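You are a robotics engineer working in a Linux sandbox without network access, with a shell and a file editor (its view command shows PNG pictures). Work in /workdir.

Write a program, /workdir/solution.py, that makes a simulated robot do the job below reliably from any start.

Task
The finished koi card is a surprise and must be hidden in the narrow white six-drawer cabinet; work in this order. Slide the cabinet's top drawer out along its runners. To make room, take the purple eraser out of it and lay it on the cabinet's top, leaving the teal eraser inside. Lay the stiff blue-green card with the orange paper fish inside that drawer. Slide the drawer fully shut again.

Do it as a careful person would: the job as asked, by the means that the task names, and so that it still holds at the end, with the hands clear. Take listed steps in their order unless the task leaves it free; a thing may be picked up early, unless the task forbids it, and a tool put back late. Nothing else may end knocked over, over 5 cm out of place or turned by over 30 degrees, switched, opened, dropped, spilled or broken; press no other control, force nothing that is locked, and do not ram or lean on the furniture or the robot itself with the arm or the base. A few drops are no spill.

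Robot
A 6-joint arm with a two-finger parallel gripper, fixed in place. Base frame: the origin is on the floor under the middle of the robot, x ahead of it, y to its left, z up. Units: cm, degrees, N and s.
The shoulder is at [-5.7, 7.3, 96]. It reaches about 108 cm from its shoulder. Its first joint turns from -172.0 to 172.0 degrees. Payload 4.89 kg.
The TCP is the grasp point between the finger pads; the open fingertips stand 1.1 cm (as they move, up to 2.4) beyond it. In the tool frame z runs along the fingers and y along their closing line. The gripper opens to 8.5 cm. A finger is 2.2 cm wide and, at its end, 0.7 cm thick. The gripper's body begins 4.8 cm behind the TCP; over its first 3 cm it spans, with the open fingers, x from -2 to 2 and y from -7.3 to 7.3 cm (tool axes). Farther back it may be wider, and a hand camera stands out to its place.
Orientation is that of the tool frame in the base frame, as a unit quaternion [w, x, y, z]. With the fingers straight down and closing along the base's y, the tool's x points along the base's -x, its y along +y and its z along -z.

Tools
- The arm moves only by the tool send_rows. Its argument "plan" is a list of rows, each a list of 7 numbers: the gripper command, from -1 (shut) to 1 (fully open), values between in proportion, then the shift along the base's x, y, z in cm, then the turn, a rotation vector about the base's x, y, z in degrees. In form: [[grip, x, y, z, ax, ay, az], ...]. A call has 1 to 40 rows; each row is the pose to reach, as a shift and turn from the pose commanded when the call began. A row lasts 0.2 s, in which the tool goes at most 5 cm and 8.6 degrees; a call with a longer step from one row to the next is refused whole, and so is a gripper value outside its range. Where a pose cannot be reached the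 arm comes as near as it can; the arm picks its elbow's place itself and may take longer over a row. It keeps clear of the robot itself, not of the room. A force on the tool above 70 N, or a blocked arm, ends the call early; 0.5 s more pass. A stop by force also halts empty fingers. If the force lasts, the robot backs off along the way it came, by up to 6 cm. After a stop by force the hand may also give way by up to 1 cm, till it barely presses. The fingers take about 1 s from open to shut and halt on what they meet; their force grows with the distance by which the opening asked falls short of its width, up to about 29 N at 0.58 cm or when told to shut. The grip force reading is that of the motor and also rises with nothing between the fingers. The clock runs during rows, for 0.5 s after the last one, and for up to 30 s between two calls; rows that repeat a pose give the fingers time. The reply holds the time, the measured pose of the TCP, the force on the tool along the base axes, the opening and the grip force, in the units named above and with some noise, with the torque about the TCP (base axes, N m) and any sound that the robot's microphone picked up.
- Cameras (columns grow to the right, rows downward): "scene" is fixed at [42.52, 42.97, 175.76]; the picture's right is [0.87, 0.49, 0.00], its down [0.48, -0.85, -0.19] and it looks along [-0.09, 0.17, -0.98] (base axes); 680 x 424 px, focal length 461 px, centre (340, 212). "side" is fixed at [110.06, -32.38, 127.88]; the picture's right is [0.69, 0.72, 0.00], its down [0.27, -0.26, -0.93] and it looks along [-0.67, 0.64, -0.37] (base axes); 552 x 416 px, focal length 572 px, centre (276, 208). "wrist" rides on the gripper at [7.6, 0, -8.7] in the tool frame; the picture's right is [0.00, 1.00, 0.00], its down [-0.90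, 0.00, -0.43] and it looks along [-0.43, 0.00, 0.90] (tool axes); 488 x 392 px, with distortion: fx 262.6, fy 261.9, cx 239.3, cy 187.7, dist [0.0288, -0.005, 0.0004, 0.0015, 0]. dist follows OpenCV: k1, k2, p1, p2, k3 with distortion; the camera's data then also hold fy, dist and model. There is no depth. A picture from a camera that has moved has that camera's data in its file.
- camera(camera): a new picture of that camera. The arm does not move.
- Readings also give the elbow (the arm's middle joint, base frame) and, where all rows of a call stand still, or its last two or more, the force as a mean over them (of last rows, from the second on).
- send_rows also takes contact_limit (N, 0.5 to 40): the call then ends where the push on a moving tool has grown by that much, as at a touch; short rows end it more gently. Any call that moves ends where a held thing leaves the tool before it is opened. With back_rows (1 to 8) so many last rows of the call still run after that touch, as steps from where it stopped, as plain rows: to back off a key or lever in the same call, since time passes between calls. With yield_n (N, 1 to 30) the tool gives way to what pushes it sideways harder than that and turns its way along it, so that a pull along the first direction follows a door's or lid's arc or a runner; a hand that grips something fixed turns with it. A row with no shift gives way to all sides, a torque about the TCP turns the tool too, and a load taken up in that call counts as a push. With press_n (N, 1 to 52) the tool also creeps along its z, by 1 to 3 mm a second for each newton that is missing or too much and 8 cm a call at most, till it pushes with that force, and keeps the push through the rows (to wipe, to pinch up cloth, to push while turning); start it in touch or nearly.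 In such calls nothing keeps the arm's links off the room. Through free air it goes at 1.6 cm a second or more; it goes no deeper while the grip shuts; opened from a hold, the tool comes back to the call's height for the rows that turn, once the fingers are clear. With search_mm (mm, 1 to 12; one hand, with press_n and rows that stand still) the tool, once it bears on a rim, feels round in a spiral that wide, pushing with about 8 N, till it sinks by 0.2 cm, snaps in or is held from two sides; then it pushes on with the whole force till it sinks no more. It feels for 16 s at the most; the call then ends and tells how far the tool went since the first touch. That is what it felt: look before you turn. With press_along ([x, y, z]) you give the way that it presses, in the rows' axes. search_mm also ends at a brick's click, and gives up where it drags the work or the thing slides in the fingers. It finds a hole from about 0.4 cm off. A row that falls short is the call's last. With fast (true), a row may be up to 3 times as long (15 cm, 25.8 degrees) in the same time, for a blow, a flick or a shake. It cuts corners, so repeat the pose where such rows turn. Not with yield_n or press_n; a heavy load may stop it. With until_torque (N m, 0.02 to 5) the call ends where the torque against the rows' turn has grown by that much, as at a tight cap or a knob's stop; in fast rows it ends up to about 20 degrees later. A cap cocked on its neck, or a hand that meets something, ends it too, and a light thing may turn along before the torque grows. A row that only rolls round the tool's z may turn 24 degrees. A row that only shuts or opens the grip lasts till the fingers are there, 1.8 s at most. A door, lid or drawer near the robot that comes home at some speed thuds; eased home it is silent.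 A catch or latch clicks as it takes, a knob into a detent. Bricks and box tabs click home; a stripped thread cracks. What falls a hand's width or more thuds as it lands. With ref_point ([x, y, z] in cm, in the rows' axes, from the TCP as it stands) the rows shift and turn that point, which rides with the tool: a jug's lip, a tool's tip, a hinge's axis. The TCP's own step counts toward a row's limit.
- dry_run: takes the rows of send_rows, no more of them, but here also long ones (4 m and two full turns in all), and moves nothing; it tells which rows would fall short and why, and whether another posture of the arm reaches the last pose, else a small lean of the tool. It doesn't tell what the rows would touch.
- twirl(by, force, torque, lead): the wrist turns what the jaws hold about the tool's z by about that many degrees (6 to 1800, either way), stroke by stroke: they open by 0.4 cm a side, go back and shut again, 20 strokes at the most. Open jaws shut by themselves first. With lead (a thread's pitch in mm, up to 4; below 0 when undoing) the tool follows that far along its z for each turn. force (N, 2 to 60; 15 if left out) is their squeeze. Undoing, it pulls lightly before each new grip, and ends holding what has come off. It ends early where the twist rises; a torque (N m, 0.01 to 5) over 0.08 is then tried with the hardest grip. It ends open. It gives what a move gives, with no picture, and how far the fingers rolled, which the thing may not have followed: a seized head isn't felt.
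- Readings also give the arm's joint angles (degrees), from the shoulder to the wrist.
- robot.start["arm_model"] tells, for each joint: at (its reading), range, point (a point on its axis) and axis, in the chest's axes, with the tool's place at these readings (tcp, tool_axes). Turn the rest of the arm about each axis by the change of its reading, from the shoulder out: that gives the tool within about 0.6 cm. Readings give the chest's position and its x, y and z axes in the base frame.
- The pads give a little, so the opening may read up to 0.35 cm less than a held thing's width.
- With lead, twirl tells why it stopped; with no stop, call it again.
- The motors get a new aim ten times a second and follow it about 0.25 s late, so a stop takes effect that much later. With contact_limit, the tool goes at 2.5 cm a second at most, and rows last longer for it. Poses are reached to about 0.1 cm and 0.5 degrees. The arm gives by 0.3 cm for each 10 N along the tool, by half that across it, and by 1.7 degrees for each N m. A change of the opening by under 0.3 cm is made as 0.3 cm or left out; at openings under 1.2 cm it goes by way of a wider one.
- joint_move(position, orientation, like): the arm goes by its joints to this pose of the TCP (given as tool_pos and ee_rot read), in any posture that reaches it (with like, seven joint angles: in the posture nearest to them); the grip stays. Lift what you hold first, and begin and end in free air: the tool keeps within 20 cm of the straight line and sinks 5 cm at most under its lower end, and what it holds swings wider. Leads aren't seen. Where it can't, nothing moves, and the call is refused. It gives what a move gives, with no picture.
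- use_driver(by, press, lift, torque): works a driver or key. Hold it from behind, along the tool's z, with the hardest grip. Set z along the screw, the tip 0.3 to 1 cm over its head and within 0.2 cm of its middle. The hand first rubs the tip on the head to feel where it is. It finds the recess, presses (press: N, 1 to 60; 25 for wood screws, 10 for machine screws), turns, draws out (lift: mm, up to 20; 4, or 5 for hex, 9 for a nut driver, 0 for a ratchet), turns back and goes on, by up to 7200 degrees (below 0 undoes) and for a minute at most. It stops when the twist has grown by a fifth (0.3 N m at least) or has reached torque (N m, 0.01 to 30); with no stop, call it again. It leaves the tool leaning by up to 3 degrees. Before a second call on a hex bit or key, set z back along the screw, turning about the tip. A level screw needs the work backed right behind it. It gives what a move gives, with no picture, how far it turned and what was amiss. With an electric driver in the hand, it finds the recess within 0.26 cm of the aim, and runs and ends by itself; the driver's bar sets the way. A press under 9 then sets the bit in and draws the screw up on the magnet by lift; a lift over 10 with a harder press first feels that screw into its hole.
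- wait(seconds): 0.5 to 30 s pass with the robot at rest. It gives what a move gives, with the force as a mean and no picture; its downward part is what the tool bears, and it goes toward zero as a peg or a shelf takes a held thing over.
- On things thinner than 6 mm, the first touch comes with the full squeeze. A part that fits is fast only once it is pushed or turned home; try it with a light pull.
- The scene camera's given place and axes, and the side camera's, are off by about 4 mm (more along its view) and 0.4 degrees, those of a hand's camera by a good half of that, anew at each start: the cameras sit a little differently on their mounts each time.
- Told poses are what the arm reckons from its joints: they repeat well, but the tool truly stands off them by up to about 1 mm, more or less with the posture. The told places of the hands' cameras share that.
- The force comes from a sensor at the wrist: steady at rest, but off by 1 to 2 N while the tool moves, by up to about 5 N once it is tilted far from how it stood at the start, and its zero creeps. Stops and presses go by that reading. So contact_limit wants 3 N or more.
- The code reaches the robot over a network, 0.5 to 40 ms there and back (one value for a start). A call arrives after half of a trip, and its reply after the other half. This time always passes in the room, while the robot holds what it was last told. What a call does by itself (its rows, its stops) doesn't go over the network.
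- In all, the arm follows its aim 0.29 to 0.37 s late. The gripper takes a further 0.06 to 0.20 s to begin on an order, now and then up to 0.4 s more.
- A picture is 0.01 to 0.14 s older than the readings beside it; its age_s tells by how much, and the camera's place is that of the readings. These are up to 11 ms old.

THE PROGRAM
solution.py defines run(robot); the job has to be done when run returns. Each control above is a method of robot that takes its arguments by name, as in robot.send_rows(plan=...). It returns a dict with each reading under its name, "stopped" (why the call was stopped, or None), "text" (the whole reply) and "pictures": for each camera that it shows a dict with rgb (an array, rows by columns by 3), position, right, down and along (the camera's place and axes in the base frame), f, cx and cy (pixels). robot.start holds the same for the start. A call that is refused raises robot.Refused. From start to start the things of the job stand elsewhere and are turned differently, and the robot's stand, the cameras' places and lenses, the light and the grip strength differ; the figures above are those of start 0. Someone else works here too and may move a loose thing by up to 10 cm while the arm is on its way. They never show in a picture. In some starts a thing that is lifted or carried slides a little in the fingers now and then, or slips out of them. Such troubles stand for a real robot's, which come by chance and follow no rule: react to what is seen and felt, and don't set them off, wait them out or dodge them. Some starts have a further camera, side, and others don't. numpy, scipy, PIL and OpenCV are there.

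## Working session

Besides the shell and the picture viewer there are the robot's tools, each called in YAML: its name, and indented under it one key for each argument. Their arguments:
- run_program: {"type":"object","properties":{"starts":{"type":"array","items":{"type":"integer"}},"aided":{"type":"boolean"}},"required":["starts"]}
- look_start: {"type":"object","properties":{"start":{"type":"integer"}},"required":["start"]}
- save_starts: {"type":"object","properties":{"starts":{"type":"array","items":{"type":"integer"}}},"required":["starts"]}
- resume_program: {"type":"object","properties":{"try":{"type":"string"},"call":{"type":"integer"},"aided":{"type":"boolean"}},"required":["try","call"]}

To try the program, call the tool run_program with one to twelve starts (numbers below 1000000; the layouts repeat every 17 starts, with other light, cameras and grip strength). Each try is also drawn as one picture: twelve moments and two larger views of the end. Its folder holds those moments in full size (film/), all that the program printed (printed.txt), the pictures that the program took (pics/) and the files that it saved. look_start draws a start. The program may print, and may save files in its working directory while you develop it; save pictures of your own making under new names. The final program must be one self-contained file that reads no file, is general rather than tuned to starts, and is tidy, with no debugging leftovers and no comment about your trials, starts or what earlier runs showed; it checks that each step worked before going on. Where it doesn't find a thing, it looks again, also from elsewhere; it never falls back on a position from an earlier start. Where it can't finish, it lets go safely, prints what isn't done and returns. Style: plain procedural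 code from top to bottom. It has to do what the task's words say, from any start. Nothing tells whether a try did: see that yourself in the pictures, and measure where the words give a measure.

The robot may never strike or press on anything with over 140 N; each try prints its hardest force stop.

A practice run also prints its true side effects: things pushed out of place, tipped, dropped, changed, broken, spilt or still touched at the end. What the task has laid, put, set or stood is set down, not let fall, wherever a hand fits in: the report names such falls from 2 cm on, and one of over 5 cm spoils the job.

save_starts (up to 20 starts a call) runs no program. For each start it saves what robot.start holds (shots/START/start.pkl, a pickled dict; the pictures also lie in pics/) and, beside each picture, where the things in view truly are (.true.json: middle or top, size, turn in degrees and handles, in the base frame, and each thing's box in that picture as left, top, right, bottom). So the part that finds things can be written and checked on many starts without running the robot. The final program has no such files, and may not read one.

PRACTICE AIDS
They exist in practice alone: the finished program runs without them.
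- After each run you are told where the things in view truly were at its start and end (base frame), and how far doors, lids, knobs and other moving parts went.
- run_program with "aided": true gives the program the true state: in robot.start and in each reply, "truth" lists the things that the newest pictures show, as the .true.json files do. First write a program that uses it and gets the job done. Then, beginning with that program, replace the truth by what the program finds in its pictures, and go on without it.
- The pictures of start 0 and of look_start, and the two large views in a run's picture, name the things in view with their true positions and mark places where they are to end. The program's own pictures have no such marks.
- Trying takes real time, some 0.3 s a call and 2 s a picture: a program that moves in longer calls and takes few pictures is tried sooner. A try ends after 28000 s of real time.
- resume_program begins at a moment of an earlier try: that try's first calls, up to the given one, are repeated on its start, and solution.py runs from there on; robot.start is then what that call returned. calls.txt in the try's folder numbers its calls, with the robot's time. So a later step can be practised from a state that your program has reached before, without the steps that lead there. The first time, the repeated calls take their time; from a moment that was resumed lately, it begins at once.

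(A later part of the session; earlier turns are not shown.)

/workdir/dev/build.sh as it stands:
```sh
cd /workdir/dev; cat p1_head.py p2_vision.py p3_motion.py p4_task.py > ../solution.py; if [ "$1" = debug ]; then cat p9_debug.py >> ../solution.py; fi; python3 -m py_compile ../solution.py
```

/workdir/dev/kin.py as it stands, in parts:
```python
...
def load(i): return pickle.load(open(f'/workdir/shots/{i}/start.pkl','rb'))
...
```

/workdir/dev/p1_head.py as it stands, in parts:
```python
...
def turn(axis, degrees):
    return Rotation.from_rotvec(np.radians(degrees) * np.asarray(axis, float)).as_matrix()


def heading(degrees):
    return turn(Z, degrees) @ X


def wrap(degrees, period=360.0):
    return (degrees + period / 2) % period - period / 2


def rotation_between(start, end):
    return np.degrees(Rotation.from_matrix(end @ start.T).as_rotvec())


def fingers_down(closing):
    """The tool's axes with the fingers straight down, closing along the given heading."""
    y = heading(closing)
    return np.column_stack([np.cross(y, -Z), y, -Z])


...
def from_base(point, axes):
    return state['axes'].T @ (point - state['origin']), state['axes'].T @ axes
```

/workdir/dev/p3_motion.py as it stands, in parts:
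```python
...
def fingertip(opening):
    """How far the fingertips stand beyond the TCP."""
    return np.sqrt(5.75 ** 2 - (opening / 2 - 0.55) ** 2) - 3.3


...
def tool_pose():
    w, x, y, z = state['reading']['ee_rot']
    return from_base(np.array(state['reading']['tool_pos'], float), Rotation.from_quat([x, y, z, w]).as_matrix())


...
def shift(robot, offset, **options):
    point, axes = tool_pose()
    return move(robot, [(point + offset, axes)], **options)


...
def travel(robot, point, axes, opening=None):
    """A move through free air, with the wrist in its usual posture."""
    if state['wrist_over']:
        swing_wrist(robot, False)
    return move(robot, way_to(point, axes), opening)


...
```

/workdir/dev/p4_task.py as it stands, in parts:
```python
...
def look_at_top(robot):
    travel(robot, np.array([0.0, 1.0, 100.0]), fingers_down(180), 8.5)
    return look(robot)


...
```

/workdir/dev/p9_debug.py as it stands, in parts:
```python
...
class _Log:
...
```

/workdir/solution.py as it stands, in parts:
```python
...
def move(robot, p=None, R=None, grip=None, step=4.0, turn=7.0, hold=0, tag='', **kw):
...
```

```bash
cd /workdir; cat dev/p4_task.py
```

```text
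# ---------------------------------------------------------------- looking round

def look_at_top(robot):
    travel(robot, np.array([0.0, 1.0, 100.0]), fingers_down(180), 8.5)
    return look(robot)


def look_in_drawer(robot):
    travel(robot, np.array([0.0, -21.0, 94.0]), turn(X, -8) @ fingers_down(180), 8.5)
    return look(robot)


def other_views(robot, y):
    """Pictures of the cabinet round this y, by the fixed camera and by the hand's camera from several places."""
    yield look(robot, 'scene')
    for x, back, z, lean, closing in ((7, 4, 96, 0, 180), (-7, 4, 96, 0, 180), (0, 12, 88, 15, 180), (-4, 0, 100, 0, 90)):
        travel(robot, np.array([x, min(y - back, 4.0), z], float), turn(X, lean) @ fingers_down(closing), 8.5)
        yield look(robot)


def find_cabinet(robot):
    for swing in (0, -30, 55, -50):
        state['origin'], state['axes'] = np.zeros(3), np.eye(3)
        if swing:
            point, axes = tool_pose()
            aside = turn(Z, swing) @ np.append(point[:2] * 48 / np.linalg.norm(point[:2]), 104)
            travel(robot, aside, turn(Z, swing) @ axes)
        picture = look(robot, 'scene')
        for origin, yaw in cabinet_guesses(picture):
            state['origin'], state['axes'] = origin, turn(Z, yaw)
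            if swing == 0 and find_card(*top_view(picture, CARD_THICK)) is None:
                continue
            close = look_at_top(robot)
            if refine_cabinet(close) and refine_cabinet(close):
                state['card'] = find_card(*top_view(close, CARD_THICK))
                return
    raise GiveUp('the cabinet was not found')


def card_on_top(robot):
    """The card as it now lies on the cabinet, or None. Also notes where the purple eraser lies there."""
    picture = look_at_top(robot)
    state['eraser'] = find_eraser(*top_view(picture, ERASER_THICK / 2), 'purple')
    state['card'] = find_card(*top_view(picture, CARD_THICK))
    if state['card'] is not None and state['card']['middle'][1] < 0:
        state['card'] = None
    return state['card']


def note_drawer(picture):
    """Note how far the drawer is out and where the teal eraser lies in it."""
    out = drawer_seen_out(picture)
    if out is not None and abs(out - state['drawer']) > 0.8:
        state['drawer'] = min(max(out, 0.0), TRAVEL)
    state['teal'] = find_eraser(*drawer_view(picture, ERASER_THICK / 2), 'teal') or state['teal']


# ---------------------------------------------------------------- the drawer

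def handle_pose(out, lean, pitch=None):
    """The grip on the handle: flat near the cabinet, steeper near the robot."""
    if pitch is None:
        pitch = np.interp(out, (4, 24), (46, 65))
    axes = reaching(90, pitch) @ turn(Y, lean)
    return HANDLE - out * Y - 0.8 * axes[:, 2], axes


def way_off_handle(out, lean):
    point, axes = handle_pose(out, lean)
    back = point - np.interp(out, (4, 24), (9.0, 2.6)) * axes[:, 2]
    return [(back, axes), (back + 6 * Z, axes), (np.array([0.0, max(back[1], -28.0), CLEAR_Z]), axes)]


def handle_path(start, end, lean):
    return [handle_pose(out, lean) for out in np.linspace(start, end, 8)]


def choose_lean(robot, out):
    """The least sideways lean of the hand with which the arm clears its own stand when the drawer is out."""
    while out > 20:
        for lean in (0, 10, 18, 26):
            path = handle_path(0, out, lean) + way_off_handle(out, lean)
            if arm_fits(path[:1]) and in_reach(robot, path):
                return lean, out
        out -= 3
    raise GiveUp('the arm cannot follow the drawer')


def take_handle(robot, lean):
    way = way_off_handle(state['drawer'], lean)
    travel(robot, *way[2], 3.2)
    move(robot, [way[1], way[0]], step=2.0)
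    if move(robot, [handle_pose(state['drawer'], lean)], step=0.5, contact_limit=8):
        set_grip(robot, 0.0, yield_n=4)
        if 0.7 < opening_now() < 1.8:
            return True
    leave_handle(robot, lean)
    return False


def leave_handle(robot, lean):
    set_grip(robot, 3.2)
    way = way_off_handle(state['drawer'], lean)
    offset = tool_pose()[0] - handle_pose(state['drawer'], lean)[0]
    move(robot, [(way[0][0] + np.clip(offset, -1, 1), way[0][1])], step=1.0)
    move(robot, way[1:], step=2.0)


def slide_drawer(robot, out, lean, limit, step):
    """With the handle in the hand, slide the drawer till it is so far out or resists. True if it got there."""
    offset = tool_pose()[0] - handle_pose(state['drawer'], lean)[0]
    path = [(point + offset, axes) for point, axes in handle_path(state['drawer'], out, lean)[1:]]
    arrived = move(robot, path, step=step, contact_limit=limit)
    point, axes = tool_pose()
    state['drawer'] = HANDLE[1] - (point - offset + 0.8 * axes[:, 2])[1]
    return arrived


def open_drawer(robot):
    state['lean'], out = choose_lean(robot, TRAVEL - 0.3)
    for _ in range(4):
        if take_handle(robot, state['lean']):
            if state['drawer'] < 0.5:
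                slide_drawer(robot, -1.0, state['lean'], 6, 0.15)
                state['drawer'], state['shut_at'] = 0.0, tool_pose()[0][1]
            if slide_drawer(robot, out - 1.5, state['lean'], 25, 0.8):
                slide_drawer(robot, out, state['lean'], 8, 0.2)
            leave_handle(robot, state['lean'])
        if state['drawer'] < 15:
            picture = look_at_top(robot)
            if state['drawer'] < 0.5:
                refine_cabinet(picture)
        else:
            picture = look_in_drawer(robot)
        note_drawer(picture)
        if state['drawer'] > out - 2.0:
            return picture
    raise GiveUp('the drawer did not come out')


def shut_drawer(robot):
    for _ in range(4):
        home = False
        if take_handle(robot, state['lean']):
            if state['drawer'] < 2.0 or slide_drawer(robot, 1.5, state['lean'], 20, 0.8):
                resisted = not slide_drawer(robot, -1.2, state['lean'], 12, 0.15)
                home = resisted and tool_pose()[0][1] > state['shut_at'] - 0.3
            leave_handle(robot, state['lean'])
        seen = drawer_seen_out(look_at_top(robot) if state['drawer'] < 15 else look_in_drawer(robot))
        if home and (seen is None or seen < 0.4):
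            return
        if seen is not None:
            state['drawer'] = max(seen, 0.0)
    raise GiveUp('the drawer did not shut')


# ---------------------------------------------------------------- the eraser

def standing_on(place, z, axes, openings):
    """The TCP with the pads round a place on a surface at height z, and the fingertips just off that surface."""
    lowest = min((hand_shape(opening)[:, :3] @ axes[2]).min() for opening in openings)
    height = 0.25 - lowest
    return np.append(place, z + 0.6) + axes[:, 2] * (height - 0.6) / axes[2, 2]


def eraser_grips():
    """Ways to grip an eraser, the plainest first: (cost, turn from its axis, offset along it, pitch, roll, opening)."""
    grips = []
    for skew, offset, pitch, roll, opening in itertools.product(
            (0, 14, -14, 26, -26), (0, 1, -1, 1.8, -1.8), (0, 12, -12, 24, -24, 35, -35, 45, -45), (0, 10, -10), (4.6, 3.6)):
        if opening - 0.6 > ERASER_WIDTH / np.cos(np.radians(skew)) + 2.2 * np.tan(np.radians(abs(skew))):
            cost = abs(skew) / 12 + abs(offset) + abs(pitch) / 16 + abs(roll) / 4 + 2 * (4.6 - opening)
            grips += [(cost, side + skew, offset, pitch, roll, opening) for side in (90, 270)]
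    for side, pitch, roll in itertools.product((0, 180), (0, 12, -12, 24, -24, 35, -35, 45, -45), (0, 4, -4)):
        grips.append((3 + abs(pitch) / 16 + abs(roll) / 3, side, 0, pitch, roll, 8.2))
    return sorted(grips)


def plan_eraser_grip(robot, eraser, others):
    """The way down to the eraser that leaves the hand most room, with the opening, the width and the pitch."""
    boxes = furniture() + [cabinet_top()] * (eraser['z'] < TOP_Z) + others
    options = []
    for cost, side, offset, pitch, roll, opening in eraser_grips():
        width = ERASER_LENGTH if opening > ERASER_LENGTH else ERASER_WIDTH
        axes = fingers_down(eraser['yaw'] + side) @ turn(X, roll) @ turn(Y, pitch)
        place = eraser['middle'] + offset * heading(eraser['yaw'])[:2]
        point = standing_on(place, eraser['z'], axes, (opening, width))
        shape = hand_shape(opening)
        gap = clearance(shape, [(point, axes)], boxes)
        if gap < 0.1:
            continue
        hover = point + axes[:, 2] * 2.4 / axes[2, 2]
        held = placed(rod((-2.2, 0, 0.6), (2.2, 0, 0.6), 1.1), np.append(eraser['middle'], eraser['z']), turn(Z, eraser['yaw']))
        held[:, :3] = (held[:, :3] - point) @ axes
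        inward = np.zeros(3)
        if eraser['z'] < TOP_Z:
            inward[:2] = np.clip(place, (-7, 10 - state['drawer']), (7, -9)) - place
        for shaft in (hover, hover + inward / 2, hover + inward):
            way = [(np.append(shaft[:2], CLEAR_Z), axes), (shaft, axes), (hover, axes), (point, axes)]
            path = path_through(way, 1.2, 10)
            room = min(gap, clearance(shape, path, boxes), clearance(held, path[:-2], boxes) + 0.3)
            if room > 0.1:
                options.append((cost + 12 * max(0.0, 1.2 - room), len(options), way, opening, width, pitch))
            if room > 1.2:
                break
        if sum(option[0] < cost for option in options) >= 12:
            break
    for _, _, way, opening, width, pitch in sorted(options)[:40]:
        if arm_fits(way) and in_reach(robot, way_to(*way[0]) + way[1:]):
            return {'way': way, 'opening': opening, 'width': width, 'pitch': pitch}
    return None


def eraser_in(picture, z):
    view = top_view if z == TOP_Z else drawer_view
    return find_eraser(*view(picture, ERASER_THICK / 2), 'purple')


def pick_eraser(robot, eraser, grip):
    """True if the eraser is in the hand, lifted clear of the drawer."""
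    high, shaft, hover, (point, axes) = grip['way']
    travel(robot, *high, grip['opening'])
    low = (shaft[0] + 3 * Z, axes)
    ready = move(robot, [(np.append(shaft[0][:2], max(low[0][2], 74.0)), axes)], step=2.0)
    ready = ready and move(robot, [shaft, hover], step=1.0, contact_limit=7)
    seen = eraser_in(look(robot), eraser['z']) if ready else None
    if seen is not None:
        moved = (seen['middle'] - 0.95 * heading(seen['yaw'])[:2]) - (eraser['middle'] - 0.95 * heading(eraser['yaw'])[:2])
        across = heading(eraser['yaw'] + 90)
        if np.linalg.norm(moved) < 1.2 and abs(wrap(seen['yaw'] - eraser['yaw'], 180)) < 15:
            point = point + across * (across[:2] @ moved)
            if not move(robot, [(point, axes)], step=0.3, contact_limit=4):
                shift(robot, 0.15 * Z)
            if tool_pose()[0][2] < point[2] + 0.65:
                set_grip(robot, 0.0)
    holding = state['opening'] == 0 and 0.7 < opening_now() < grip['opening'] - 0.3
    if not holding and state['opening'] == 0:
        set_grip(robot, grip['opening'])
    state['held_at'] = tool_pose()[0][2] - eraser['z']
    top = (np.append(shaft[0][:2], TOP_Z + 2.5 + state['held_at']), axes)
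    way = [hover, shaft, top] if ready else [(np.append(tool_pose()[0][:2], top[0][2]), axes)]
    return move(robot, way, step=1.2) and holding and opening_now() > 0.7


def plan_eraser_place(grip, card):
    """A pose that sets the held eraser on the cabinet's top, well inside its edges and out of the card's way."""
    here = tool_pose()
    closing = lean_and_closing(*here)[1]
    routes = [route_boxes(route) for route in card_routes(card, [])[:25]] if card else []
    spots = []
    for x, y in itertools.product(np.arange(-11.0, 11.1, 2.0), np.arange(6.0, 22.1, 2.0)):
        sphere = np.array([[x, y, TOP_Z, 4.2]])
        room = max((gaps(sphere, boxes)[0] for boxes in routes), default=2.0)
        spots.append((-min(room, 2.0) + 0.04 * np.hypot(x, y - 13), x, y))
    shape = hand_shape(grip['opening'])
    for _, x, y in sorted(spots):
        for change in (0, 30, -30, 60, -60, 90, -90, 130, -130, 180):
            axes = fingers_down(closing + change) @ turn(Y, grip['pitch'])
            point = np.append((x, y), TOP_Z + 0.6) + axes[:, 2] * (state['held_at'] - 0.6) / axes[2, 2]
            above = (point + 2.5 * Z, axes)
            if arm_fits([above, (point, axes), (point + 6 * Z, axes)]):
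                path = path_through([here, above], 3.0, 15.0)
                if clearance(shape, path + [(point, axes)], furniture()) > 0.8 and arm_fits(path[::3]):
                    return point, axes
    raise GiveUp('no place for the eraser is in reach')


def lay_eraser(robot, grip):
    point, axes = plan_eraser_place(grip, state['card'])
    if move(robot, [(point + 2.5 * Z, axes)], step=1.5, degrees=5.0) and opening_now() > 0.7:
        move(robot, [(point - 0.5 * Z, axes)], step=0.2, contact_limit=3.5)
    set_grip(robot, grip['opening'])
    shift(robot, 3 * Z, step=1.0)


def seek_eraser(robot, picture):
    """The purple eraser, in the drawer or else on the cabinet."""
    eraser = eraser_in(picture, FLOOR_Z)
    if eraser is None:
        card_on_top(robot)
        eraser = state['eraser']
    if eraser is None:
        for picture in itertools.chain(other_views(robot, -14), other_views(robot, 12)):
            eraser = eraser_in(picture, FLOOR_Z) or eraser_in(picture, TOP_Z)
            if eraser is not None:
                break
        else:
            raise GiveUp('the purple eraser was not found')
    return eraser


def lies_well(eraser, card):
    """Whether the eraser lies wholly on the cabinet's top and off the card."""
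    if eraser is None or eraser['z'] < TOP_Z:
        return False
    ends = placed(rod((-2.0, 0, 0), (2.0, 0, 0), 1.1), np.append(eraser['middle'], TOP_Z), turn(Z, eraser['yaw']))
    inside = np.abs(ends[:, 0]).max() < TOP_WIDTH / 2 - 1.1 and ends[:, 1].min() > 1.1
    return inside and (card is None or gaps(ends, [card_box(card)]).min() > -0.2)


def take_out_eraser(robot, picture):
    for _ in range(7):
        eraser = seek_eraser(robot, picture)
        if lies_well(eraser, state['card']):
            return
        others = [eraser_box(state['teal'])] if state['teal'] else []
        if state['card'] and eraser['z'] < TOP_Z:
            others.append(card_box(state['card']))
        grip = plan_eraser_grip(robot, eraser, others)
        if grip is None:
            raise GiveUp('the hand has no room to grip the purple eraser')
        if pick_eraser(robot, eraser, grip):
            lay_eraser(robot, grip)
            card_on_top(robot)
            if lies_well(state['eraser'], state['card']):
                return
        picture = look_in_drawer(robot)
        note_drawer(picture)
    raise GiveUp('the purple eraser could not be laid on the cabinet')


# ---------------------------------------------------------------- sliding the card to the edge

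def route_boxes(route):
    return [card_box({'middle': place[:2], 'yaw': place[2]}) for place in route]


def card_outline(place):
    corners = [(x * CARD_LENGTH / 2, y * CARD_WIDTH / 2, 0) for x, y in ((1, 1), (-1, 1), (-1, -1), (1, -1), (1, 1))]
    outline = np.vstack([rod(start, end) for start, end in zip(corners, corners[1:])])
    return placed(outline, np.append(place[:2], TOP_Z + 0.2), turn(Z, place[2]))


def card_routes(card, boxes):
    """Routes of (x, y, yaw) that bring a long side of the card to the front edge, the best first."""
    start, change = card['middle'], wrap(-card['yaw'], 180)
    boxes = boxes + [box((-TOP_WIDTH / 2, TOP_WIDTH / 2), (RACK_Y, TOP_DEPTH), (TOP_Z, TOP_Z + 2))]
    wanted = min(1.2, gaps(card_outline([*start, card['yaw']]), boxes).min())
    shares = np.linspace(0, 1, 13)
    routes = []
    for x, (first, last) in itertools.product((-8.5, -5.0, -1.5, 2.0, 5.0), ((0, 1), (0.5, 1), (0, 0.5))):
        end = np.array([x, 5.5])
        for via in ((start + end) / 2, np.array([x, start[1]]), np.array([start[0], end[1]])):
            places = [np.interp(shares, (0, 0.5, 1), (start[k], via[k], end[k])) for k in (0, 1)]
            route = np.column_stack(places + [card['yaw'] + change * np.interp(shares, (first, last), (0, 1))])
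            route = np.vstack([route, [x, CARD_WIDTH / 2 - OVERHANG, route[-1, 2]]])
            room = gaps(np.vstack([card_outline(place) for place in route]), boxes).min()
            length = np.linalg.norm(via - start) + np.linalg.norm(end - via)
            routes.append((30 * max(0.0, wanted - room) + length + 0.3 * abs(x + 2), len(routes), route))
    return [route for _, _, route in sorted(routes)]


def plan_press(card, route):
    """Poses with both fingertips on the card, off the fish and over the cabinet, that take it along the route."""
    tips = np.array([(x * 1.2, y * 2.6, 0) for x in (-1, 1) for y in (-1, -0.6, 0.6, 1)])
    fish = box((card['fish'] - 2.6, card['fish'] + 2.8), (-1.8, 1.8), (-1, 1))
    change = route[-1, 2] - route[0, 2]
    easy = arm_heading(np.append(card['middle'], 0)) + 90 - change / 3
    options = []
    for along, across, skew, pitch in itertools.product(np.arange(-4, 5.1, 1.0), np.arange(-4, 4.1, 0.5),
                                                        (0, 25, -25, 50, -50, 75, -75, 100), (0, 18, 32, 45)):
        options.append((np.hypot(along, across) + abs(skew) / 25 + pitch / 8, along, across, skew, pitch))
    shape = hand_shape(3.6)
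    for _, along, across, skew, pitch in sorted(options):
        on_card = (along, across, 0) + tips @ turn(Z, easy + skew - 90 - card['yaw']).T
        if (np.abs(on_card[:, :2]) > (CARD_LENGTH / 2 - 0.6, CARD_WIDTH / 2 - 0.6)).any():
            continue
        if gaps(np.column_stack([on_card, np.zeros(len(tips))]), [fish]).min() < 0.8:
            continue
        on_top = np.vstack([np.append(place[:2], 0) + on_card @ turn(Z, place[2]).T for place in route])
        if np.abs(on_top[:, 0]).max() > TOP_WIDTH / 2 - 0.8 or on_top[:, 1].min() < 0.8:
            continue
        poses = []
        for place in route:
            closing = easy + skew + place[2] - card['yaw']
            axes = fingers_down(closing) @ turn(Y, -pitch) if pitch < 35 else fingers_down(closing - 180) @ turn(Y, pitch)
            lowest = np.array([-1.1 * np.sign(round(axes[2, 0], 3)), 0, fingertip(3.6)])
            spot = np.append(place[:2], TOP_Z + CARD_THICK) + turn(Z, place[2]) @ (along, across, 0)
            poses.append((spot - axes @ lowest, axes))
        if arm_fits([poses[0], (poses[0][0] + 7 * Z, poses[0][1])] + poses[2::3] + poses[-1:]):
            if clearance(shape, poses, furniture()) > 0.8:
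                return poses
    return None


def drag_card(robot, card, poses):
    """Press the fingertips on the card and draw it through the poses, unless it has been moved meanwhile."""
    point, axes = poses[0]
    travel(robot, point + 7 * Z, axes, 8.5)
    picture = look(robot)
    seen = find_card(*top_view(picture, CARD_THICK))
    if seen is not None and (np.linalg.norm(seen['middle'] - card['middle']) > 1.2 or abs(wrap(seen['yaw'] - card['yaw'])) > 10):
        return
    set_grip(robot, 3.6)
    move(robot, [(point + 1.2 * Z, axes)], step=1.5)
    touched = not move(robot, [(point - 0.6 * Z, axes)], step=0.2, contact_limit=4)
    rise = (tool_pose()[0] - point)[2]
    if touched and abs(rise) < 0.5:
        move(robot, [(p + rise * Z, a) for p, a in poses[1:]], step=0.7, degrees=3.5, press_n=7, press_along=[0, 0, -1])
    shift(robot, 3 * Z, step=0.8)


def overhang(card):
    return CARD_WIDTH / 2 - card['middle'][1]


def lined_up(card, degrees):
    return abs(wrap(card['yaw'], 180)) < degrees and -10.0 < card['middle'][0] < 6.5


def ready_to_pinch(card):
    return lined_up(card, 7) and abs(overhang(card) - OVERHANG) < 0.5


def slide_card(robot, card):
    """One stroke toward the front edge: first into line with it, then over it."""
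    if lined_up(card, 15) and card['middle'][1] < 7.5:
        end = [np.clip(card['middle'][0], -8.5, 5.0), CARD_WIDTH / 2 - OVERHANG, card['yaw'] + wrap(-card['yaw'], 180)]
        routes = [np.linspace([*card['middle'], card['yaw']], end, 5)]
    else:
        routes = [route[:-1] for route in card_routes(card, [eraser_box(state['eraser'])] if state['eraser'] else [])[:2]]
        routes.append(np.column_stack([routes[0][:7, :2], np.full(7, card['yaw'])]))
    for route in routes:
        poses = plan_press(card, route)
        if poses is not None:
            return drag_card(robot, card, poses)
    raise GiveUp('the card is out of reach')


# ---------------------------------------------------------------- laying the card in the drawer

def pinch_card(robot, card):
    """Pinch the overhanging side from the front. Gives how deep the card is between the fingers, or None."""
    if not state['wrist_over']:
        swing_wrist(robot, True)
    x = card['middle'][0]
    move(robot, [(np.array([x + 5, -5.0, 86.0]), reaching(90, 55))], 8.5)
    seen = find_card(*top_view(look(robot), CARD_THICK))
    if seen is None or np.linalg.norm(seen['middle'] - card['middle']) > 1.3 or abs(wrap(seen['yaw'] - card['yaw'])) > 10:
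        return None
    depth = min(overhang(card) - TIP_GAP, 3.0)
    axes = reaching(90 + wrap(card['yaw'], 180), 8)
    far = np.append(card['middle'], TOP_Z + CARD_THICK / 2) + heading(90 + wrap(card['yaw'], 180)) * CARD_WIDTH / 2
    point = far - axes[:, 2] * (CARD_WIDTH - depth + fingertip(0)) + 0.1 * Z
    before = point - (depth + 1.5) * Y - 0.6 * Z
    move(robot, [(before + 7 * Z, axes), (before + 2 * Z, axes)], 5.0, step=2.0)
    if move(robot, [(before, axes), (point - 0.6 * Z, axes), (point, axes)], step=0.5, contact_limit=5):
        set_grip(robot, 2.0)
        set_grip(robot, 0.0)
        return depth
    move(robot, [(before, axes), (before + 7 * Z, axes)], step=1.0)
    return None


def laying_poses(middle, direction, pitch, depth):
    """Poses that stand the card's far side on the drawer's floor and lower its near side on the lower finger."""
    forward = heading(direction)
    far = np.append(middle, FLOOR_Z) + forward * CARD_WIDTH / 2

    def under_edge(slope, inside, opening):
        axes = reaching(direction, pitch)
        edge = far - CARD_WIDTH * reaching(direction, slope)[:, 2]
        return edge + axes[:, 2] * (inside - fingertip(opening)) + axes[:, 1] * opening / 2, axes

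    last = np.degrees(np.arcsin((0.85 + 1.8 * np.sin(np.radians(pitch))) / CARD_WIDTH))
    poses = [under_edge(pitch, depth, CARD_THICK)]
    poses += [under_edge(*values, 4.0) for values in np.linspace((pitch - 10, depth), (last, 1.8), 4)]
    point, axes = poses[-1]
    corner = np.array([0, -2.0, fingertip(4.0)])
    steeper = reaching(direction, pitch + 12)
    return poses + [(point + axes @ corner - 2.8 * forward - 0.1 * Z - steeper @ corner, steeper)]


def plan_laying(depth):
    teal = [eraser_box(state['teal'])] if state['teal'] else []
    front, back = INNER_FRONT - state['drawer'], -1.5
    options = itertools.product((0, 45, 90), (45, 55, 65), np.arange(-6.0, 6.1, 1.0), np.arange(front + 7, back - 6, 1.0))
    best = None
    for direction, pitch, x, y in sorted(options, key=lambda o: o[0] / 45 + (o[1] - 45) / 5 + abs(o[2] - 4) / 4 + abs(o[3] - front - 11) / 4):
        outline = card_outline((x, y, direction + 90)) - [0, 0, TOP_Z - FLOOR_Z, 0]
        room = min(INNER_X - np.abs(outline[:, 0]).max(), outline[:, 1].min() - front, back - outline[:, 1].max())
        if teal:
            under = np.append(state['teal']['middle'], [TOP_Z, 0])[None]
            room = min(room, gaps(outline, teal).min(), gaps(under, route_boxes([(x, y, direction + 90)]))[0] * 5)
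        if best is not None and room <= best[0]:
            continue
        poses = laying_poses(np.array([x, y]), direction, pitch, depth)
        rising = [(point + height * Z, axes) for point, axes in (poses[0], poses[-1]) for height in (3, 6, 9, 12)]
        room = min(room, clearance(hand_shape(4.0), poses + rising, furniture() + [cabinet_top()] + teal) + 1.0)
        if (best is None or room > best[0]) and arm_fits(poses + rising[3::4], True):
            best = room, poses
            if room >= 2.0:
                break
    if best is None or best[0] < 0.3:
        raise GiveUp('the drawer has no room for the card')
    return best[1]


def lay_card(robot, poses):
    """Carry the pinched card over the drawer and lay it down. False if it left the fingers on the way."""
    point, axes = tool_pose()
    raised = reaching(90, 15)
    over = (np.append(poses[0][0][:2], poses[0][0][2] + PANEL_Z + 1.5 - FLOOR_Z), poses[0][1])
    way = [(point + 2 * Z, axes), (np.array([0.0, -15.0, 77.0]), raised), over]
    if not move(robot, way, step=1.2, degrees=4.0):
        return False
    point, axes = poses[0]
    if move(robot, [(point + 1.2 * Z, axes)], step=1.0, contact_limit=4):
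        move(robot, [(point - 0.1 * Z, axes)], step=0.15, contact_limit=3)
    set_grip(robot, 1.6)
    move(robot, poses[1:2], 4.0, step=0.2)
    move(robot, poses[2:], step=0.4, degrees=2.0, contact_limit=8)
    shift(robot, 5 * Z, step=1.0)
    shift(robot, 14 * Z)
    return True


def card_in_drawer(picture):
    return find_card(*drawer_view(picture, CARD_THICK))


def hide_card(robot):
    card = state['card'] or card_on_top(robot)
    for _ in range(12):
        if card is None:
            raise GiveUp('the card was not found')
        if not ready_to_pinch(card):
            slide_card(robot, card)
            card = card_on_top(robot)
            continue
        note_drawer(look_in_drawer(robot))
        poses = plan_laying(min(overhang(card) - TIP_GAP, 3.0))
        if pinch_card(robot, card) is not None:
            lay_card(robot, poses)
            picture = look_in_drawer(robot)
            if card_in_drawer(picture) is not None:
                return note_drawer(picture)
        card = card_on_top(robot)
    raise GiveUp('the card could not be laid in the drawer')


# ---------------------------------------------------------------- the job

def run(robot):
    state.clear()
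    state.update(origin=np.zeros(3), axes=np.eye(3), reading=robot.start, opening=8.5, wrist_over=False,
                 chest=np.array(robot.start['chest position'], float),
                 arm={key: np.array(value, float) for key, value in robot.start['arm_model'].items()},
                 drawer=0.0, card=None, eraser=None, teal=None)
    try:
        find_cabinet(robot)
        picture = open_drawer(robot)
        take_out_eraser(robot, picture)
        hide_card(robot)
        shut_drawer(robot)
        print('Done: the eraser lies on the cabinet and the card is shut in the top drawer.')
    except GiveUp as reason:
        print('Not done:', reason)
```

```bash
cd /workdir; bash dev/build.sh debug; wc -l solution.py; ls runs | tail -5
```

```text
1164 solution.py
005_start14
005_start15
005_start16
005_start9
006_start7
```

run_program:
  starts: [1]
  aided: true

```text
start 1: the program ran to its end; ended at 337 s after 120 calls; force stops 0; side effects: none; picture: runs/007_start1/film.png
truly, at the start (base frame, cm): top paper cabinet drawer middle [32.0, 82.9, 62.6], slid to 0.0 (shut 0.0, open 36.5); paper cabinet top top [32.0, 92.1, 72.0], turned 0.0 degrees; koi slider card middle [28.0, 84.7, 72.2], turned -124.0 degrees; paper koi middle [30.6, 87.9, 72.5], slid to 0.0 (shut 0.0, open 8.6)
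truly, at the end (base frame, cm): top paper cabinet drawer middle [32.0, 82.9, 62.6], slid to -0.0 (shut 0.0, open 36.5); eraser middle [40.9, 81.3, 72.6], turned -15.0 degrees; paper cabinet top top [32.0, 92.1, 72.0], turned 0.0 degrees; koi slider card middle [37.9, 82.2, 60.1], turned 90.0 degrees; paper koi middle [37.5, 78.1, 60.4], slid to 0.0 (shut 0.0, open 8.6); tape roll middle [32.0, 103.0, 74.3], turned 0.0 degrees; plywood square middle [64.0, 85.0, 78.2], turned 3.0 degrees; tape roll middle [25.6, 103.0, 74.3], turned 0.0 degrees; stamp platform lid middle [72.5, 68.4, 89.4], turned to 105.0 degrees (shut -1.0, open 105.0); tape roll middle [38.4, 103.0, 74.3], turned 0.0 degrees; tape stand middle [32.0, 103.0, 74.7], turned 0.0 degrees; marker cap middle [62.6, 98.3, 91.2], turned 0.0 degrees; tape roll middle [19.2, 103.0, 74.3], turned 0.0 degrees; tape roll middle [44.8, 103.0, 74.3], turned 0.0 degrees; marker cap middle [60.2, 102.5, 91.2], turned 0.0 degrees; marker middle [62.6, 98.3, 85.8], turned 0.0 degrees
truly, parts that move: top paper cabinet drawer slides from 0 (shut) to 365 (open) mm: 0 at the start, 0 to 364.2 on the way, -0 at the end; paper koi slides from 0 (shut) to 86 (open) mm: 0 at the start, 0 to 0 on the way, 0 at the end; stamp platform lid turns from -1 (shut) to 105 (open) degrees: 105 at the start, 105 to 105 on the way, 105 at the end; second paper cabinet drawer slides from 0 (shut) to 365 (open) mm: 0 at the start, 0 to 0 on the way, 0 at the end; third paper cabinet drawer slides from 0 (shut) to 365 (open) mm: 0 at the start, 0 to 0 on the way, 0 at the end; fourth paper cabinet drawer slides from 0 (shut) to 365 (open) mm: 0 at the start, 0 to 0 on the way, 0 at the end
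Done: the eraser lies on the cabinet and the card is shut in the top drawer.
```

```bash
cd /workdir; cat runs/007_start1/log.txt; ls runs/007_start1 runs/007_start1/film
```

```text
  1 came find_cabinet koi(28.0,84.7,72.2,-124,t0)
  2 send travel<look_at_top<find_cabinet t5 p(0.0,0.98,100.02) F(0,0,1.0) w8.53 g0
  3 came look_at_top<find_cabinet koi(-4.0,16.7,72.2,-124,t0)
  4 dry_ in_reach<choose_lean<open_drawer every row is in reach
  5 send travel<take_handle<open_drawer t13 p(-0.0,-10.78,83.98) F(1,2,-2.1) w3.17 g0
  6 send take_handle<open_drawer t15 p(-0.0,-10.82,71.48) F(1,1,-2.0) w3.17 g0
  7 send take_handle<open_drawer t20 p(0.0,-4.47,64.97) F(1,1,-2.0) w3.17 g0
  8 send set_grip<take_handle<open_drawer t22 p(0.0,-4.43,65.05) F(2,5,0.5) w1.2 g37
  9 send slide_drawer<open_drawer t23 p(0.0,-4.39,65.05) F(1,1,-1.4) w1.2 g37 STOP stopped in row 4: the force on the tool changed by as much as was asked; the commanded pos
 10 send slide_drawer<open_drawer t35 p(0.0,-31.07,65.25) F(2,4,3.1) w1.25 g37
 11 send slide_drawer<open_drawer t39 p(-0.0,-38.81,65.24) F(2,4,6.7) w1.25 g37
 12 send slide_drawer<open_drawer t42 p(0.0,-40.43,65.26) F(2,4,8.6) w1.25 g37
 13 send set_grip<leave_handle<open_drawer t45 p(0.0,-40.44,65.26) F(1,1,-0.3) w3.17 g0
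 14 send leave_handle<open_drawer t47 p(0.1,-41.54,67.42) F(0,1,-1.0) w3.17 g0
 15 send leave_handle<open_drawer t50 p(-0.0,-27.96,84.06) F(1,1,-1.3) w3.17 g0
 16 send travel<look_in_drawer<open_drawer t57 p(-0.1,-21.08,93.95) F(-0,-1,0.7) w8.53 g0
 17 came look_in_drawer<open_drawer era(9.0,-23.1,60.5,-15,t0) koi(-3.8,15.4,72.2,-124,t0) era(7.2,1.0,60.5,-25,t0)
 18 dry_ in_reach<plan_eraser_grip<take_out_eraser every row is in reach
 19 send travel<pick_eraser<take_out_eraser t64 p(8.9,-23.16,84.06) F(1,-0,1.2) w4.63 g0
 20 send pick_eraser<take_out_eraser t66 p(8.8,-23.24,73.95) F(1,-0,0.9) w4.63 g0
 21 send pick_eraser<take_out_eraser t70 p(8.7,-23.18,64.96) F(1,0,0.8) w4.63 g0
 22 came pick_eraser<take_out_eraser era(9.0,-23.1,60.5,-15,t0) koi(-3.8,15.4,72.2,-124,t0)
 23 send pick_eraser<take_out_eraser t73 p(8.8,-23.11,62.64) F(1,-0,1.0) w4.63 g0
 24 send set_grip<pick_eraser<take_out_eraser t75 p(8.8,-23.11,62.63) F(1,-1,2.4) w2.21 g36
 25 send pick_eraser<take_out_eraser t79 p(8.8,-23.29,77.19) F(1,0,0.4) w2.21 g37
 26 send lay_eraser<take_out_eraser t85 p(9.0,11.98,77.24) F(0,-1,1.4) w2.21 g37
 27 send lay_eraser<take_out_eraser t89 p(9.0,12.05,74.71) F(1,-1,2.7) w2.21 g36 STOP stopped in row 17: the force on the tool changed by as much as was asked; the commanded po
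 28 send set_grip<lay_eraser<take_out_eraser t91 p(9.0,12.05,74.71) F(1,-1,1.7) w4.6 g0
 29 send shift<lay_eraser<take_out_eraser t92 p(9.0,12.05,77.69) F(1,-0,0.0) w4.6 g0
 30 send travel<look_at_top<card_on_top<take_out_eras t98 p(0.0,1.02,100.00) F(0,-1,0.4) w8.48 g0
 31 came look_at_top<card_on_top<take_out_eraser era(9.1,12.0,72.6,-15,t0) koi(-3.8,15.4,72.2,-124,t0) era(7.2,1.0,60.5,-25,t0)
 32 send travel<drag_card<slide_card<hide_card t101 p(-3.3,13.60,81.62) F(1,-0,0.9) w8.48 g0
 33 came drag_card<slide_card<hide_card era(9.1,12.0,72.6,-15,t0) koi(-3.8,15.4,72.2,-124,t0)
 34 send set_grip<drag_card<slide_card<hide_card t104 p(-3.3,13.60,81.63) F(0,-0,0.7) w3.64 g0
 35 send drag_card<slide_card<hide_card t105 p(-3.3,13.59,75.88) F(0,-0,0.9) w3.64 g0
 36 send drag_card<slide_card<hide_card t108 p(-3.2,13.60,74.56) F(0,-0,2.5) w3.64 g0 STOP stopped in row 11: the force on the tool changed by as much as was asked; the commanded po
 37 send drag_card<slide_card<hide_card t115 p(-6.0,4.01,74.56) F(1,0,7.0) w3.64 g1
 38 send shift<drag_card<slide_card<hide_card t117 p(-6.0,4.02,77.33) F(1,-1,0.7) w3.64 g0
 39 send travel<look_at_top<card_on_top<hide_card t120 p(0.0,0.97,99.99) F(1,-1,0.8) w8.53 g0
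 40 came look_at_top<card_on_top<hide_card era(9.1,12.0,72.6,-15,t0) koi(-4.4,7.0,72.2,-158,t0) era(7.2,1.0,60.5,-25,t0)
 41 send travel<drag_card<slide_card<hide_card t124 p(-5.8,4.81,81.66) F(-0,-0,1.5) w8.53 g0
 42 came drag_card<slide_card<hide_card era(9.1,12.0,72.6,-15,t0) koi(-4.4,7.0,72.2,-158,t0) era(7.2,1.0,60.5,-25,t0)
 43 send set_grip<drag_card<slide_card<hide_card t126 p(-5.8,4.81,81.66) F(-0,0,1.4) w3.69 g0
 44 send drag_card<slide_card<hide_card t128 p(-5.9,4.76,75.83) F(0,0,0.7) w3.64 g0
 45 send drag_card<slide_card<hide_card t130 p(-5.8,4.69,74.57) F(0,-1,1.6) w3.69 g0 STOP stopped in row 9: the force on the tool changed by as much as was asked; the commanded pos
 46 send drag_card<slide_card<hide_card t134 p(-6.9,4.12,74.57) F(2,-0,5.7) w3.69 g1
 47 send shift<drag_card<slide_card<hide_card t136 p(-7.0,4.05,77.21) F(0,-0,0.5) w3.69 g0
 48 send travel<look_at_top<card_on_top<hide_card t139 p(0.0,0.93,100.03) F(-0,-0,0.6) w8.53 g0
 49 came look_at_top<card_on_top<hide_card era(9.1,12.0,72.6,-15,t0) koi(-5.0,6.4,72.2,-163,t0) era(7.2,1.0,60.5,-25,t0)
 50 send travel<drag_card<slide_card<hide_card t143 p(-5.7,4.68,81.67) F(0,-1,1.1) w8.53 g0
 51 came drag_card<slide_card<hide_card era(9.1,12.0,72.6,-15,t0) koi(-5.0,6.4,72.2,-163,t0) era(7.2,1.0,60.5,-25,t0)
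 52 send set_grip<drag_card<slide_card<hide_card t145 p(-5.7,4.68,81.66) F(0,-0,1.0) w3.64 g0
 53 send drag_card<slide_card<hide_card t147 p(-5.7,4.59,75.84) F(0,-0,1.1) w3.64 g0
 54 send drag_card<slide_card<hide_card t150 p(-5.7,4.60,74.58) F(0,0,1.4) w3.64 g0 STOP stopped in row 10: the force on the tool changed by as much as was asked; the commanded po
 55 send drag_card<slide_card<hide_card t153 p(-6.0,4.11,74.55) F(2,1,8.3) w3.69 g1
 56 send shift<drag_card<slide_card<hide_card t155 p(-6.1,3.98,77.23) F(1,0,0.6) w3.64 g0
 57 send travel<look_at_top<card_on_top<hide_card t158 p(0.0,0.98,100.00) F(-0,-1,-0.1) w8.53 g0
 58 came look_at_top<card_on_top<hide_card era(9.1,12.0,72.6,-15,t0) koi(-5.1,6.3,72.2,-164,t0) era(7.2,1.0,60.5,-25,t0)
 59 send travel<drag_card<slide_card<hide_card t163 p(-5.8,4.53,81.64) F(0,-0,0.4) w8.53 g0
 60 came drag_card<slide_card<hide_card era(9.1,12.0,72.6,-15,t0) koi(-5.1,6.3,72.2,-164,t0) era(7.2,1.0,60.5,-25,t0)
 61 send set_grip<drag_card<slide_card<hide_card t165 p(-5.8,4.53,81.64) F(0,-0,0.5) w3.64 g0
 62 send drag_card<slide_card<hide_card t167 p(-5.8,4.45,75.83) F(-0,-0,0.9) w3.64 g0
 63 send drag_card<slide_card<hide_card t169 p(-5.8,4.41,74.57) F(-0,1,1.6) w3.64 g0 STOP stopped in row 9: the force on the tool changed by as much as was asked; the commanded pos
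 64 send drag_card<slide_card<hide_card t173 p(-6.0,4.12,74.57) F(-0,1,6.5) w3.69 g1
 65 send shift<drag_card<slide_card<hide_card t174 p(-6.0,3.99,77.23) F(0,-1,0.6) w3.64 g0
 66 send travel<look_at_top<card_on_top<hide_card t178 p(0.1,0.99,99.98) F(1,0,0.8) w8.53 g0
 67 came look_at_top<card_on_top<hide_card era(9.1,12.0,72.6,-15,t0) koi(-5.1,6.0,72.2,-165,t0) era(7.2,1.0,60.5,-25,t0)
 68 send travel<drag_card<slide_card<hide_card t182 p(-7.5,6.95,81.66) F(-0,-2,1.1) w8.53 g0
 69 came drag_card<slide_card<hide_card era(9.1,12.0,72.6,-15,t0) koi(-5.1,6.0,72.2,-165,t0) era(7.2,1.0,60.5,-25,t0)
 70 send set_grip<drag_card<slide_card<hide_card t184 p(-7.5,6.95,81.68) F(0,-2,0.7) w3.59 g0
 71 send drag_card<slide_card<hide_card t186 p(-7.5,6.92,75.80) F(-1,-0,1.0) w3.59 g0
 72 send drag_card<slide_card<hide_card t188 p(-7.5,6.87,74.56) F(-0,-0,1.8) w3.59 g0 STOP stopped in row 9: the force on the tool changed by as much as was asked; the commanded pos
 73 send drag_card<slide_card<hide_card t191 p(-7.3,3.31,74.57) F(1,2,7.6) w3.64 g0
 74 send shift<drag_card<slide_card<hide_card t192 p(-7.3,3.13,77.27) F(1,-0,0.7) w3.59 g0
 75 send travel<look_at_top<card_on_top<hide_card t195 p(0.0,1.02,100.02) F(0,-0,0.7) w8.53 g0
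 76 came look_at_top<card_on_top<hide_card era(9.1,12.0,72.6,-15,t0) koi(-5.0,2.4,72.2,-175,t0) era(7.2,1.0,60.5,-25,t0)
 77 send travel<drag_card<slide_card<hide_card t199 p(-8.3,3.58,81.65) F(1,-1,0.8) w8.53 g0
 78 came drag_card<slide_card<hide_card era(9.1,12.0,72.6,-15,t0) koi(-5.0,2.4,72.2,-175,t0)
 79 send set_grip<drag_card<slide_card<hide_card t201 p(-8.3,3.58,81.67) F(0,-0,1.1) w3.69 g0
 80 send drag_card<slide_card<hide_card t203 p(-8.3,3.51,75.78) F(-0,-0,1.4) w3.64 g0
 81 send drag_card<slide_card<hide_card t206 p(-8.3,3.49,74.56) F(1,-1,2.0) w3.69 g0 STOP stopped in row 10: the force on the tool changed by as much as was asked; the commanded po
 82 send drag_card<slide_card<hide_card t207 p(-8.2,3.27,74.56) F(-0,1,6.7) w3.69 g0
 83 send shift<drag_card<slide_card<hide_card t209 p(-8.2,3.23,77.23) F(0,-0,1.5) w3.69 g0
 84 send travel<look_at_top<card_on_top<hide_card t212 p(-0.0,1.00,100.03) F(-0,-0,0.7) w8.53 g0
 85 came look_at_top<card_on_top<hide_card era(9.1,12.0,72.6,-15,t0) koi(-5.0,2.1,72.2,-177,t0) era(7.2,1.0,60.5,-25,t0)
 86 send travel<look_in_drawer<hide_card t216 p(0.1,-21.02,93.98) F(0,-1,1.6) w8.53 g0
 87 came look_in_drawer<hide_card era(9.1,12.0,72.6,-15,t0) koi(-5.0,2.1,72.2,-177,t0) era(7.2,1.0,60.5,-25,t0)
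 88 send swing_wrist<pinch_card<hide_card t221 p(-0.0,-13.98,98.00) F(1,-0,0.0) w8.53 g0
 89 join swing_wrist<pinch_card<hide_card t225 p(0.0,-13.99,97.96) F(0,1,-3.1) w8.53 g0
 90 send pinch_card<hide_card t227 p(-0.2,-5.05,85.99) F(1,1,-1.1) w8.53 g0
 91 came pinch_card<hide_card era(9.1,12.0,72.6,-15,t0) koi(-5.0,2.1,72.2,-177,t0) era(7.2,1.0,60.5,-25,t0)
 92 send pinch_card<hide_card t230 p(-4.9,-7.18,75.24) F(-0,0,-5.2) w4.99 g0
 93 send pinch_card<hide_card t234 p(-5.0,-3.23,73.71) F(0,0,-5.3) w4.99 g0
 94 send set_grip<pinch_card<hide_card t236 p(-4.9,-3.23,73.70) F(1,0,-5.4) w2.03 g0
 95 send set_grip<pinch_card<hide_card t238 p(-4.9,-3.23,73.70) F(1,0,-5.5) w0.36 g32
 96 send lay_card<hide_card t247 p(1.7,-19.60,78.05) F(1,2,-2.3) w0.36 g32
 97 send lay_card<hide_card t252 p(2.9,-23.18,78.80) F(1,1,-1.3) w0.36 g32
 98 send lay_card<hide_card t257 p(2.9,-23.35,68.88) F(2,1,-0.1) w0.36 g32
 99 send lay_card<hide_card t260 p(3.0,-23.24,67.74) F(1,0,-0.9) w0.36 g32 STOP stopped in row 11: the force on the tool changed by as much as was asked; the commanded po
100 send set_grip<lay_card<hide_card t261 p(3.0,-23.24,67.74) F(1,1,-0.6) w1.61 g0
101 send lay_card<hide_card t263 p(3.2,-23.24,67.34) F(1,0,-0.4) w4.0 g0
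102 send lay_card<hide_card t268 p(-1.3,-23.28,63.60) F(1,-0,-0.2) w4.0 g0
103 send shift<lay_card<hide_card t270 p(-1.3,-23.32,68.63) F(1,-0,-0.4) w4.0 g0
104 send shift<lay_card<hide_card t271 p(-1.3,-23.29,82.64) F(1,1,0.0) w4.0 g0
105 send swing_wrist<travel<look_in_drawer<hide_card t278 p(-0.0,-13.99,98.01) F(1,0,-4.0) w4.0 g0
106 join swing_wrist<travel<look_in_drawer<hide_card t282 p(0.0,-13.99,97.95) F(0,-0,0.1) w4.0 g0
107 send travel<look_in_drawer<hide_card t288 p(-0.0,-21.00,94.08) F(-1,-1,1.1) w8.53 g0
108 came look_in_drawer<hide_card era(9.1,12.0,72.6,-15,t0) koi(6.1,-23.4,60.1,90,t0) era(7.2,1.0,60.5,-25,t0)
109 send travel<take_handle<shut_drawer t296 p(-0.0,-28.05,83.97) F(0,0,-0.3) w3.2 g0
110 send take_handle<shut_drawer t299 p(0.0,-41.69,67.46) F(-0,1,-1.0) w3.2 g0
111 send take_handle<shut_drawer t301 p(-0.0,-40.57,65.17) F(1,-0,-0.6) w3.2 g0
112 send set_grip<take_handle<shut_drawer t303 p(-0.0,-40.56,65.22) F(1,1,1.4) w1.2 g37
113 send slide_drawer<shut_drawer t315 p(0.0,-13.84,65.03) F(3,-2,-1.4) w1.2 g37
114 send slide_drawer<shut_drawer t319 p(0.0,-6.04,64.98) F(4,-2,-1.4) w1.2 g37
115 send slide_drawer<shut_drawer t323 p(0.0,-4.35,64.97) F(2,-1,-1.8) w1.2 g37 STOP stopped in row 18: the force on the tool changed by as much as was asked; the commanded po [heard: click]
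116 send set_grip<leave_handle<shut_drawer t325 p(-0.0,-4.29,65.06) F(1,1,-2.2) w3.25 g0
117 send leave_handle<shut_drawer t327 p(-0.1,-10.55,71.50) F(1,1,-2.2) w3.25 g0
118 send leave_handle<shut_drawer t330 p(0.0,-10.64,84.02) F(1,1,-2.1) w3.25 g0
119 send travel<look_at_top<shut_drawer t336 p(-0.0,0.96,100.04) F(0,-1,0.5) w8.53 g0
120 came look_at_top<shut_drawer era(9.1,12.0,72.6,-15,t0) koi(6.1,12.9,60.1,90,t0)
runs/007_start1:
c1.pkl
c108.pkl
c120.pkl
c17.pkl
c22.pkl
c3.pkl
c31.pkl
c33.pkl
c40.pkl
c42.pkl
c49.pkl
c51.pkl
c58.pkl
c60.pkl
c67.pkl
c69.pkl
c76.pkl
c78.pkl
c85.pkl
c87.pkl
c91.pkl
calls.txt
film
film.png
log.txt
pics
printed.txt
solution.py

runs/007_start1/film:
00_0s.png
01_20s.png
02_50s.png
03_70s.png
04_91s.png
05_115s.png
06_143s.png
07_173s.png
08_203s.png
09_247s.png
10_295s.png
11_337s.png
```

View /workdir/runs/007_start1/film.png

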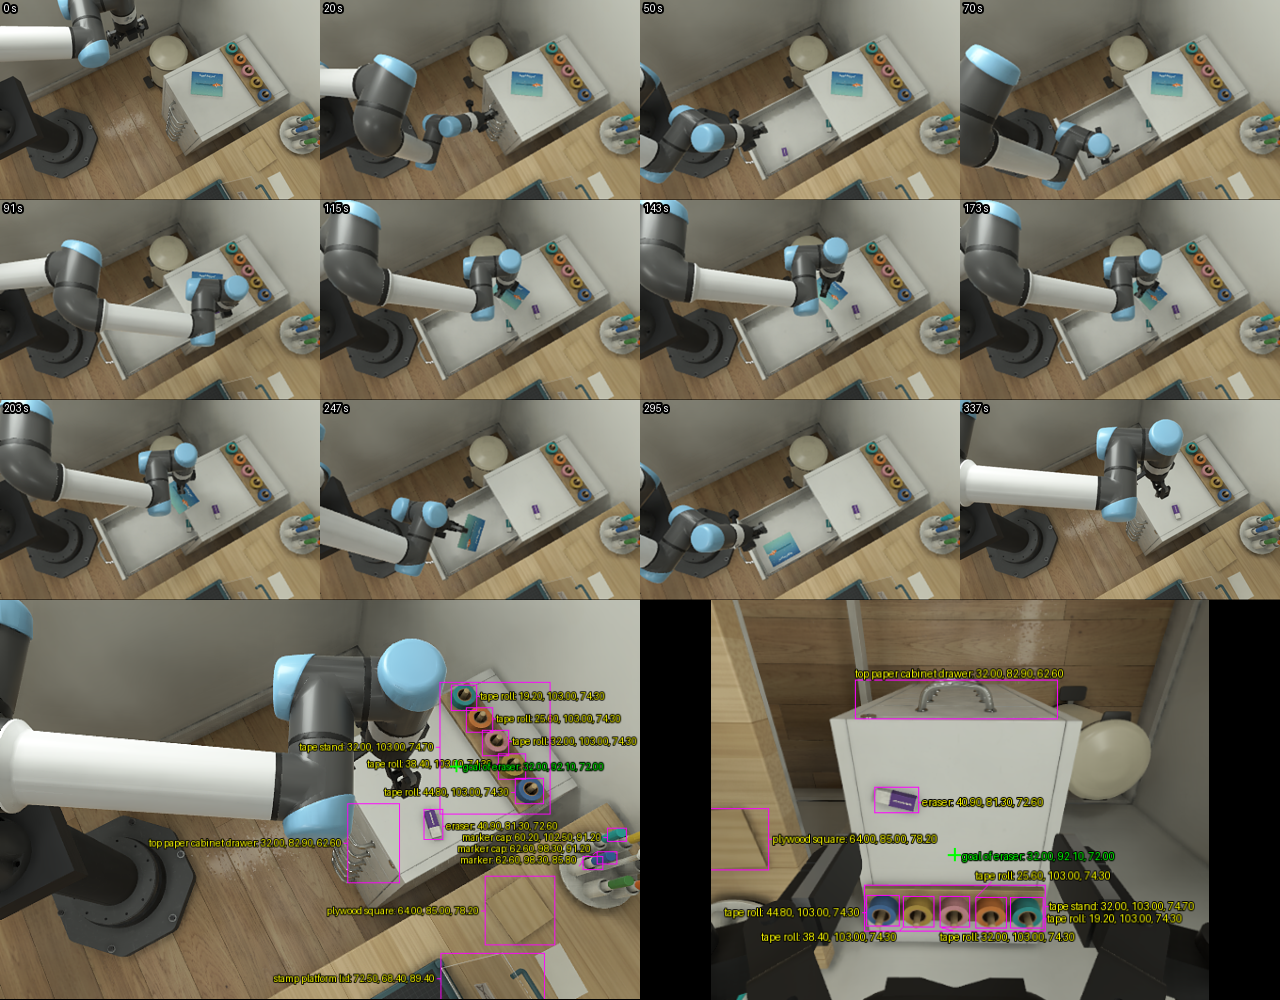

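```bash
cd /workdir; python3 - <<'E'
import json,glob
t=json.load(open(glob.glob('shots/1/pics/*scene*.true.json')[0] if glob.glob('shots/1/pics/*scene*.true.json') else glob.glob('shots/1/*scene*true.json')[0]))
for x in (t if isinstance(t,list) else t.get('things',t)):
    if 'koi' in x['name']: print(x)
E
cat > dev/x_rot.py <<'E'

def run(robot):
    robot = _Log(robot)
    state.update(_pk.load(open('/workdir/runs/007_start1/c31.pkl', 'rb'))['state'])
    def truth():
        r = robot.camera(camera='wrist')
        for t in r['truth']:
            if t['name'] == 'koi slider card':
                p = from_base(np.array(t['centre']), np.eye(3))[0]
                return p[:2], t['yaw']
    for opening, force, dyaw, dx in ((3.6, 7, -30, 0), (3.6, 14, 30, 0), (5.0, 7, -30, 0), (5.0, 14, 30, 0), (7.0, 7, -30, 0), (7.0, 14, 30, 0), (7.0, 20, -30, 0), (7.0, 4, 30, 0), (7.0, 14, -30, 4), (5.0, 14, 30, -4)):
        look_at_top(robot)
        m, yaw = truth()
        axes = fingers_down(yaw + 270)
        c = np.append(m - 1.0 * heading(yaw)[:2], TOP_Z + CARD_THICK + fingertip(opening))
        travel(robot, c + 1.2 * Z, axes, opening)
        move(robot, [(c - 0.6 * Z, axes)], step=0.2, contact_limit=4)
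        p = tool_pose()[0]
        move(robot, [(p + dx * Y, turn(Z, dyaw) @ axes)], step=0.7, degrees=3.5, press_n=force, press_along=[0, 0, -1])
        r = state['reading']
        got = rotation_between(axes, tool_pose()[1])
        shift(robot, 3 * Z, step=0.8)
        look_at_top(robot)
        m2, yaw2 = truth()
        print(opening, force, dyaw, dx, 'tool', got.round(1), 'card', round(wrap(yaw2 - yaw), 1), (m2 - m).round(1), 'F', r['force'], 'M', r['moment'], r['gripper_width'])
E
cat solution.py dev/x_rot.py > /tmp/s.py; cp /tmp/s.py solution.py
```

```text
{'name': 'koi slider card', 'centre': [28.0, 84.7, 72.2], 'size': [14.0, 10.8, 0.4], 'yaw': -124.0, 'tilt': 0, 'foot_top_z': [72.0, 72.3], 'box': [405, 152, 474, 206]}
{'name': 'paper koi', 'centre': [30.6, 87.9, 72.5], 'moves': 'slides', 'axis': [-0.56, -0.83, 0.0], 'now': 0.0, 'shut_open': [0.0, 8.6], 'box': [451, 176, 474, 185]}
```

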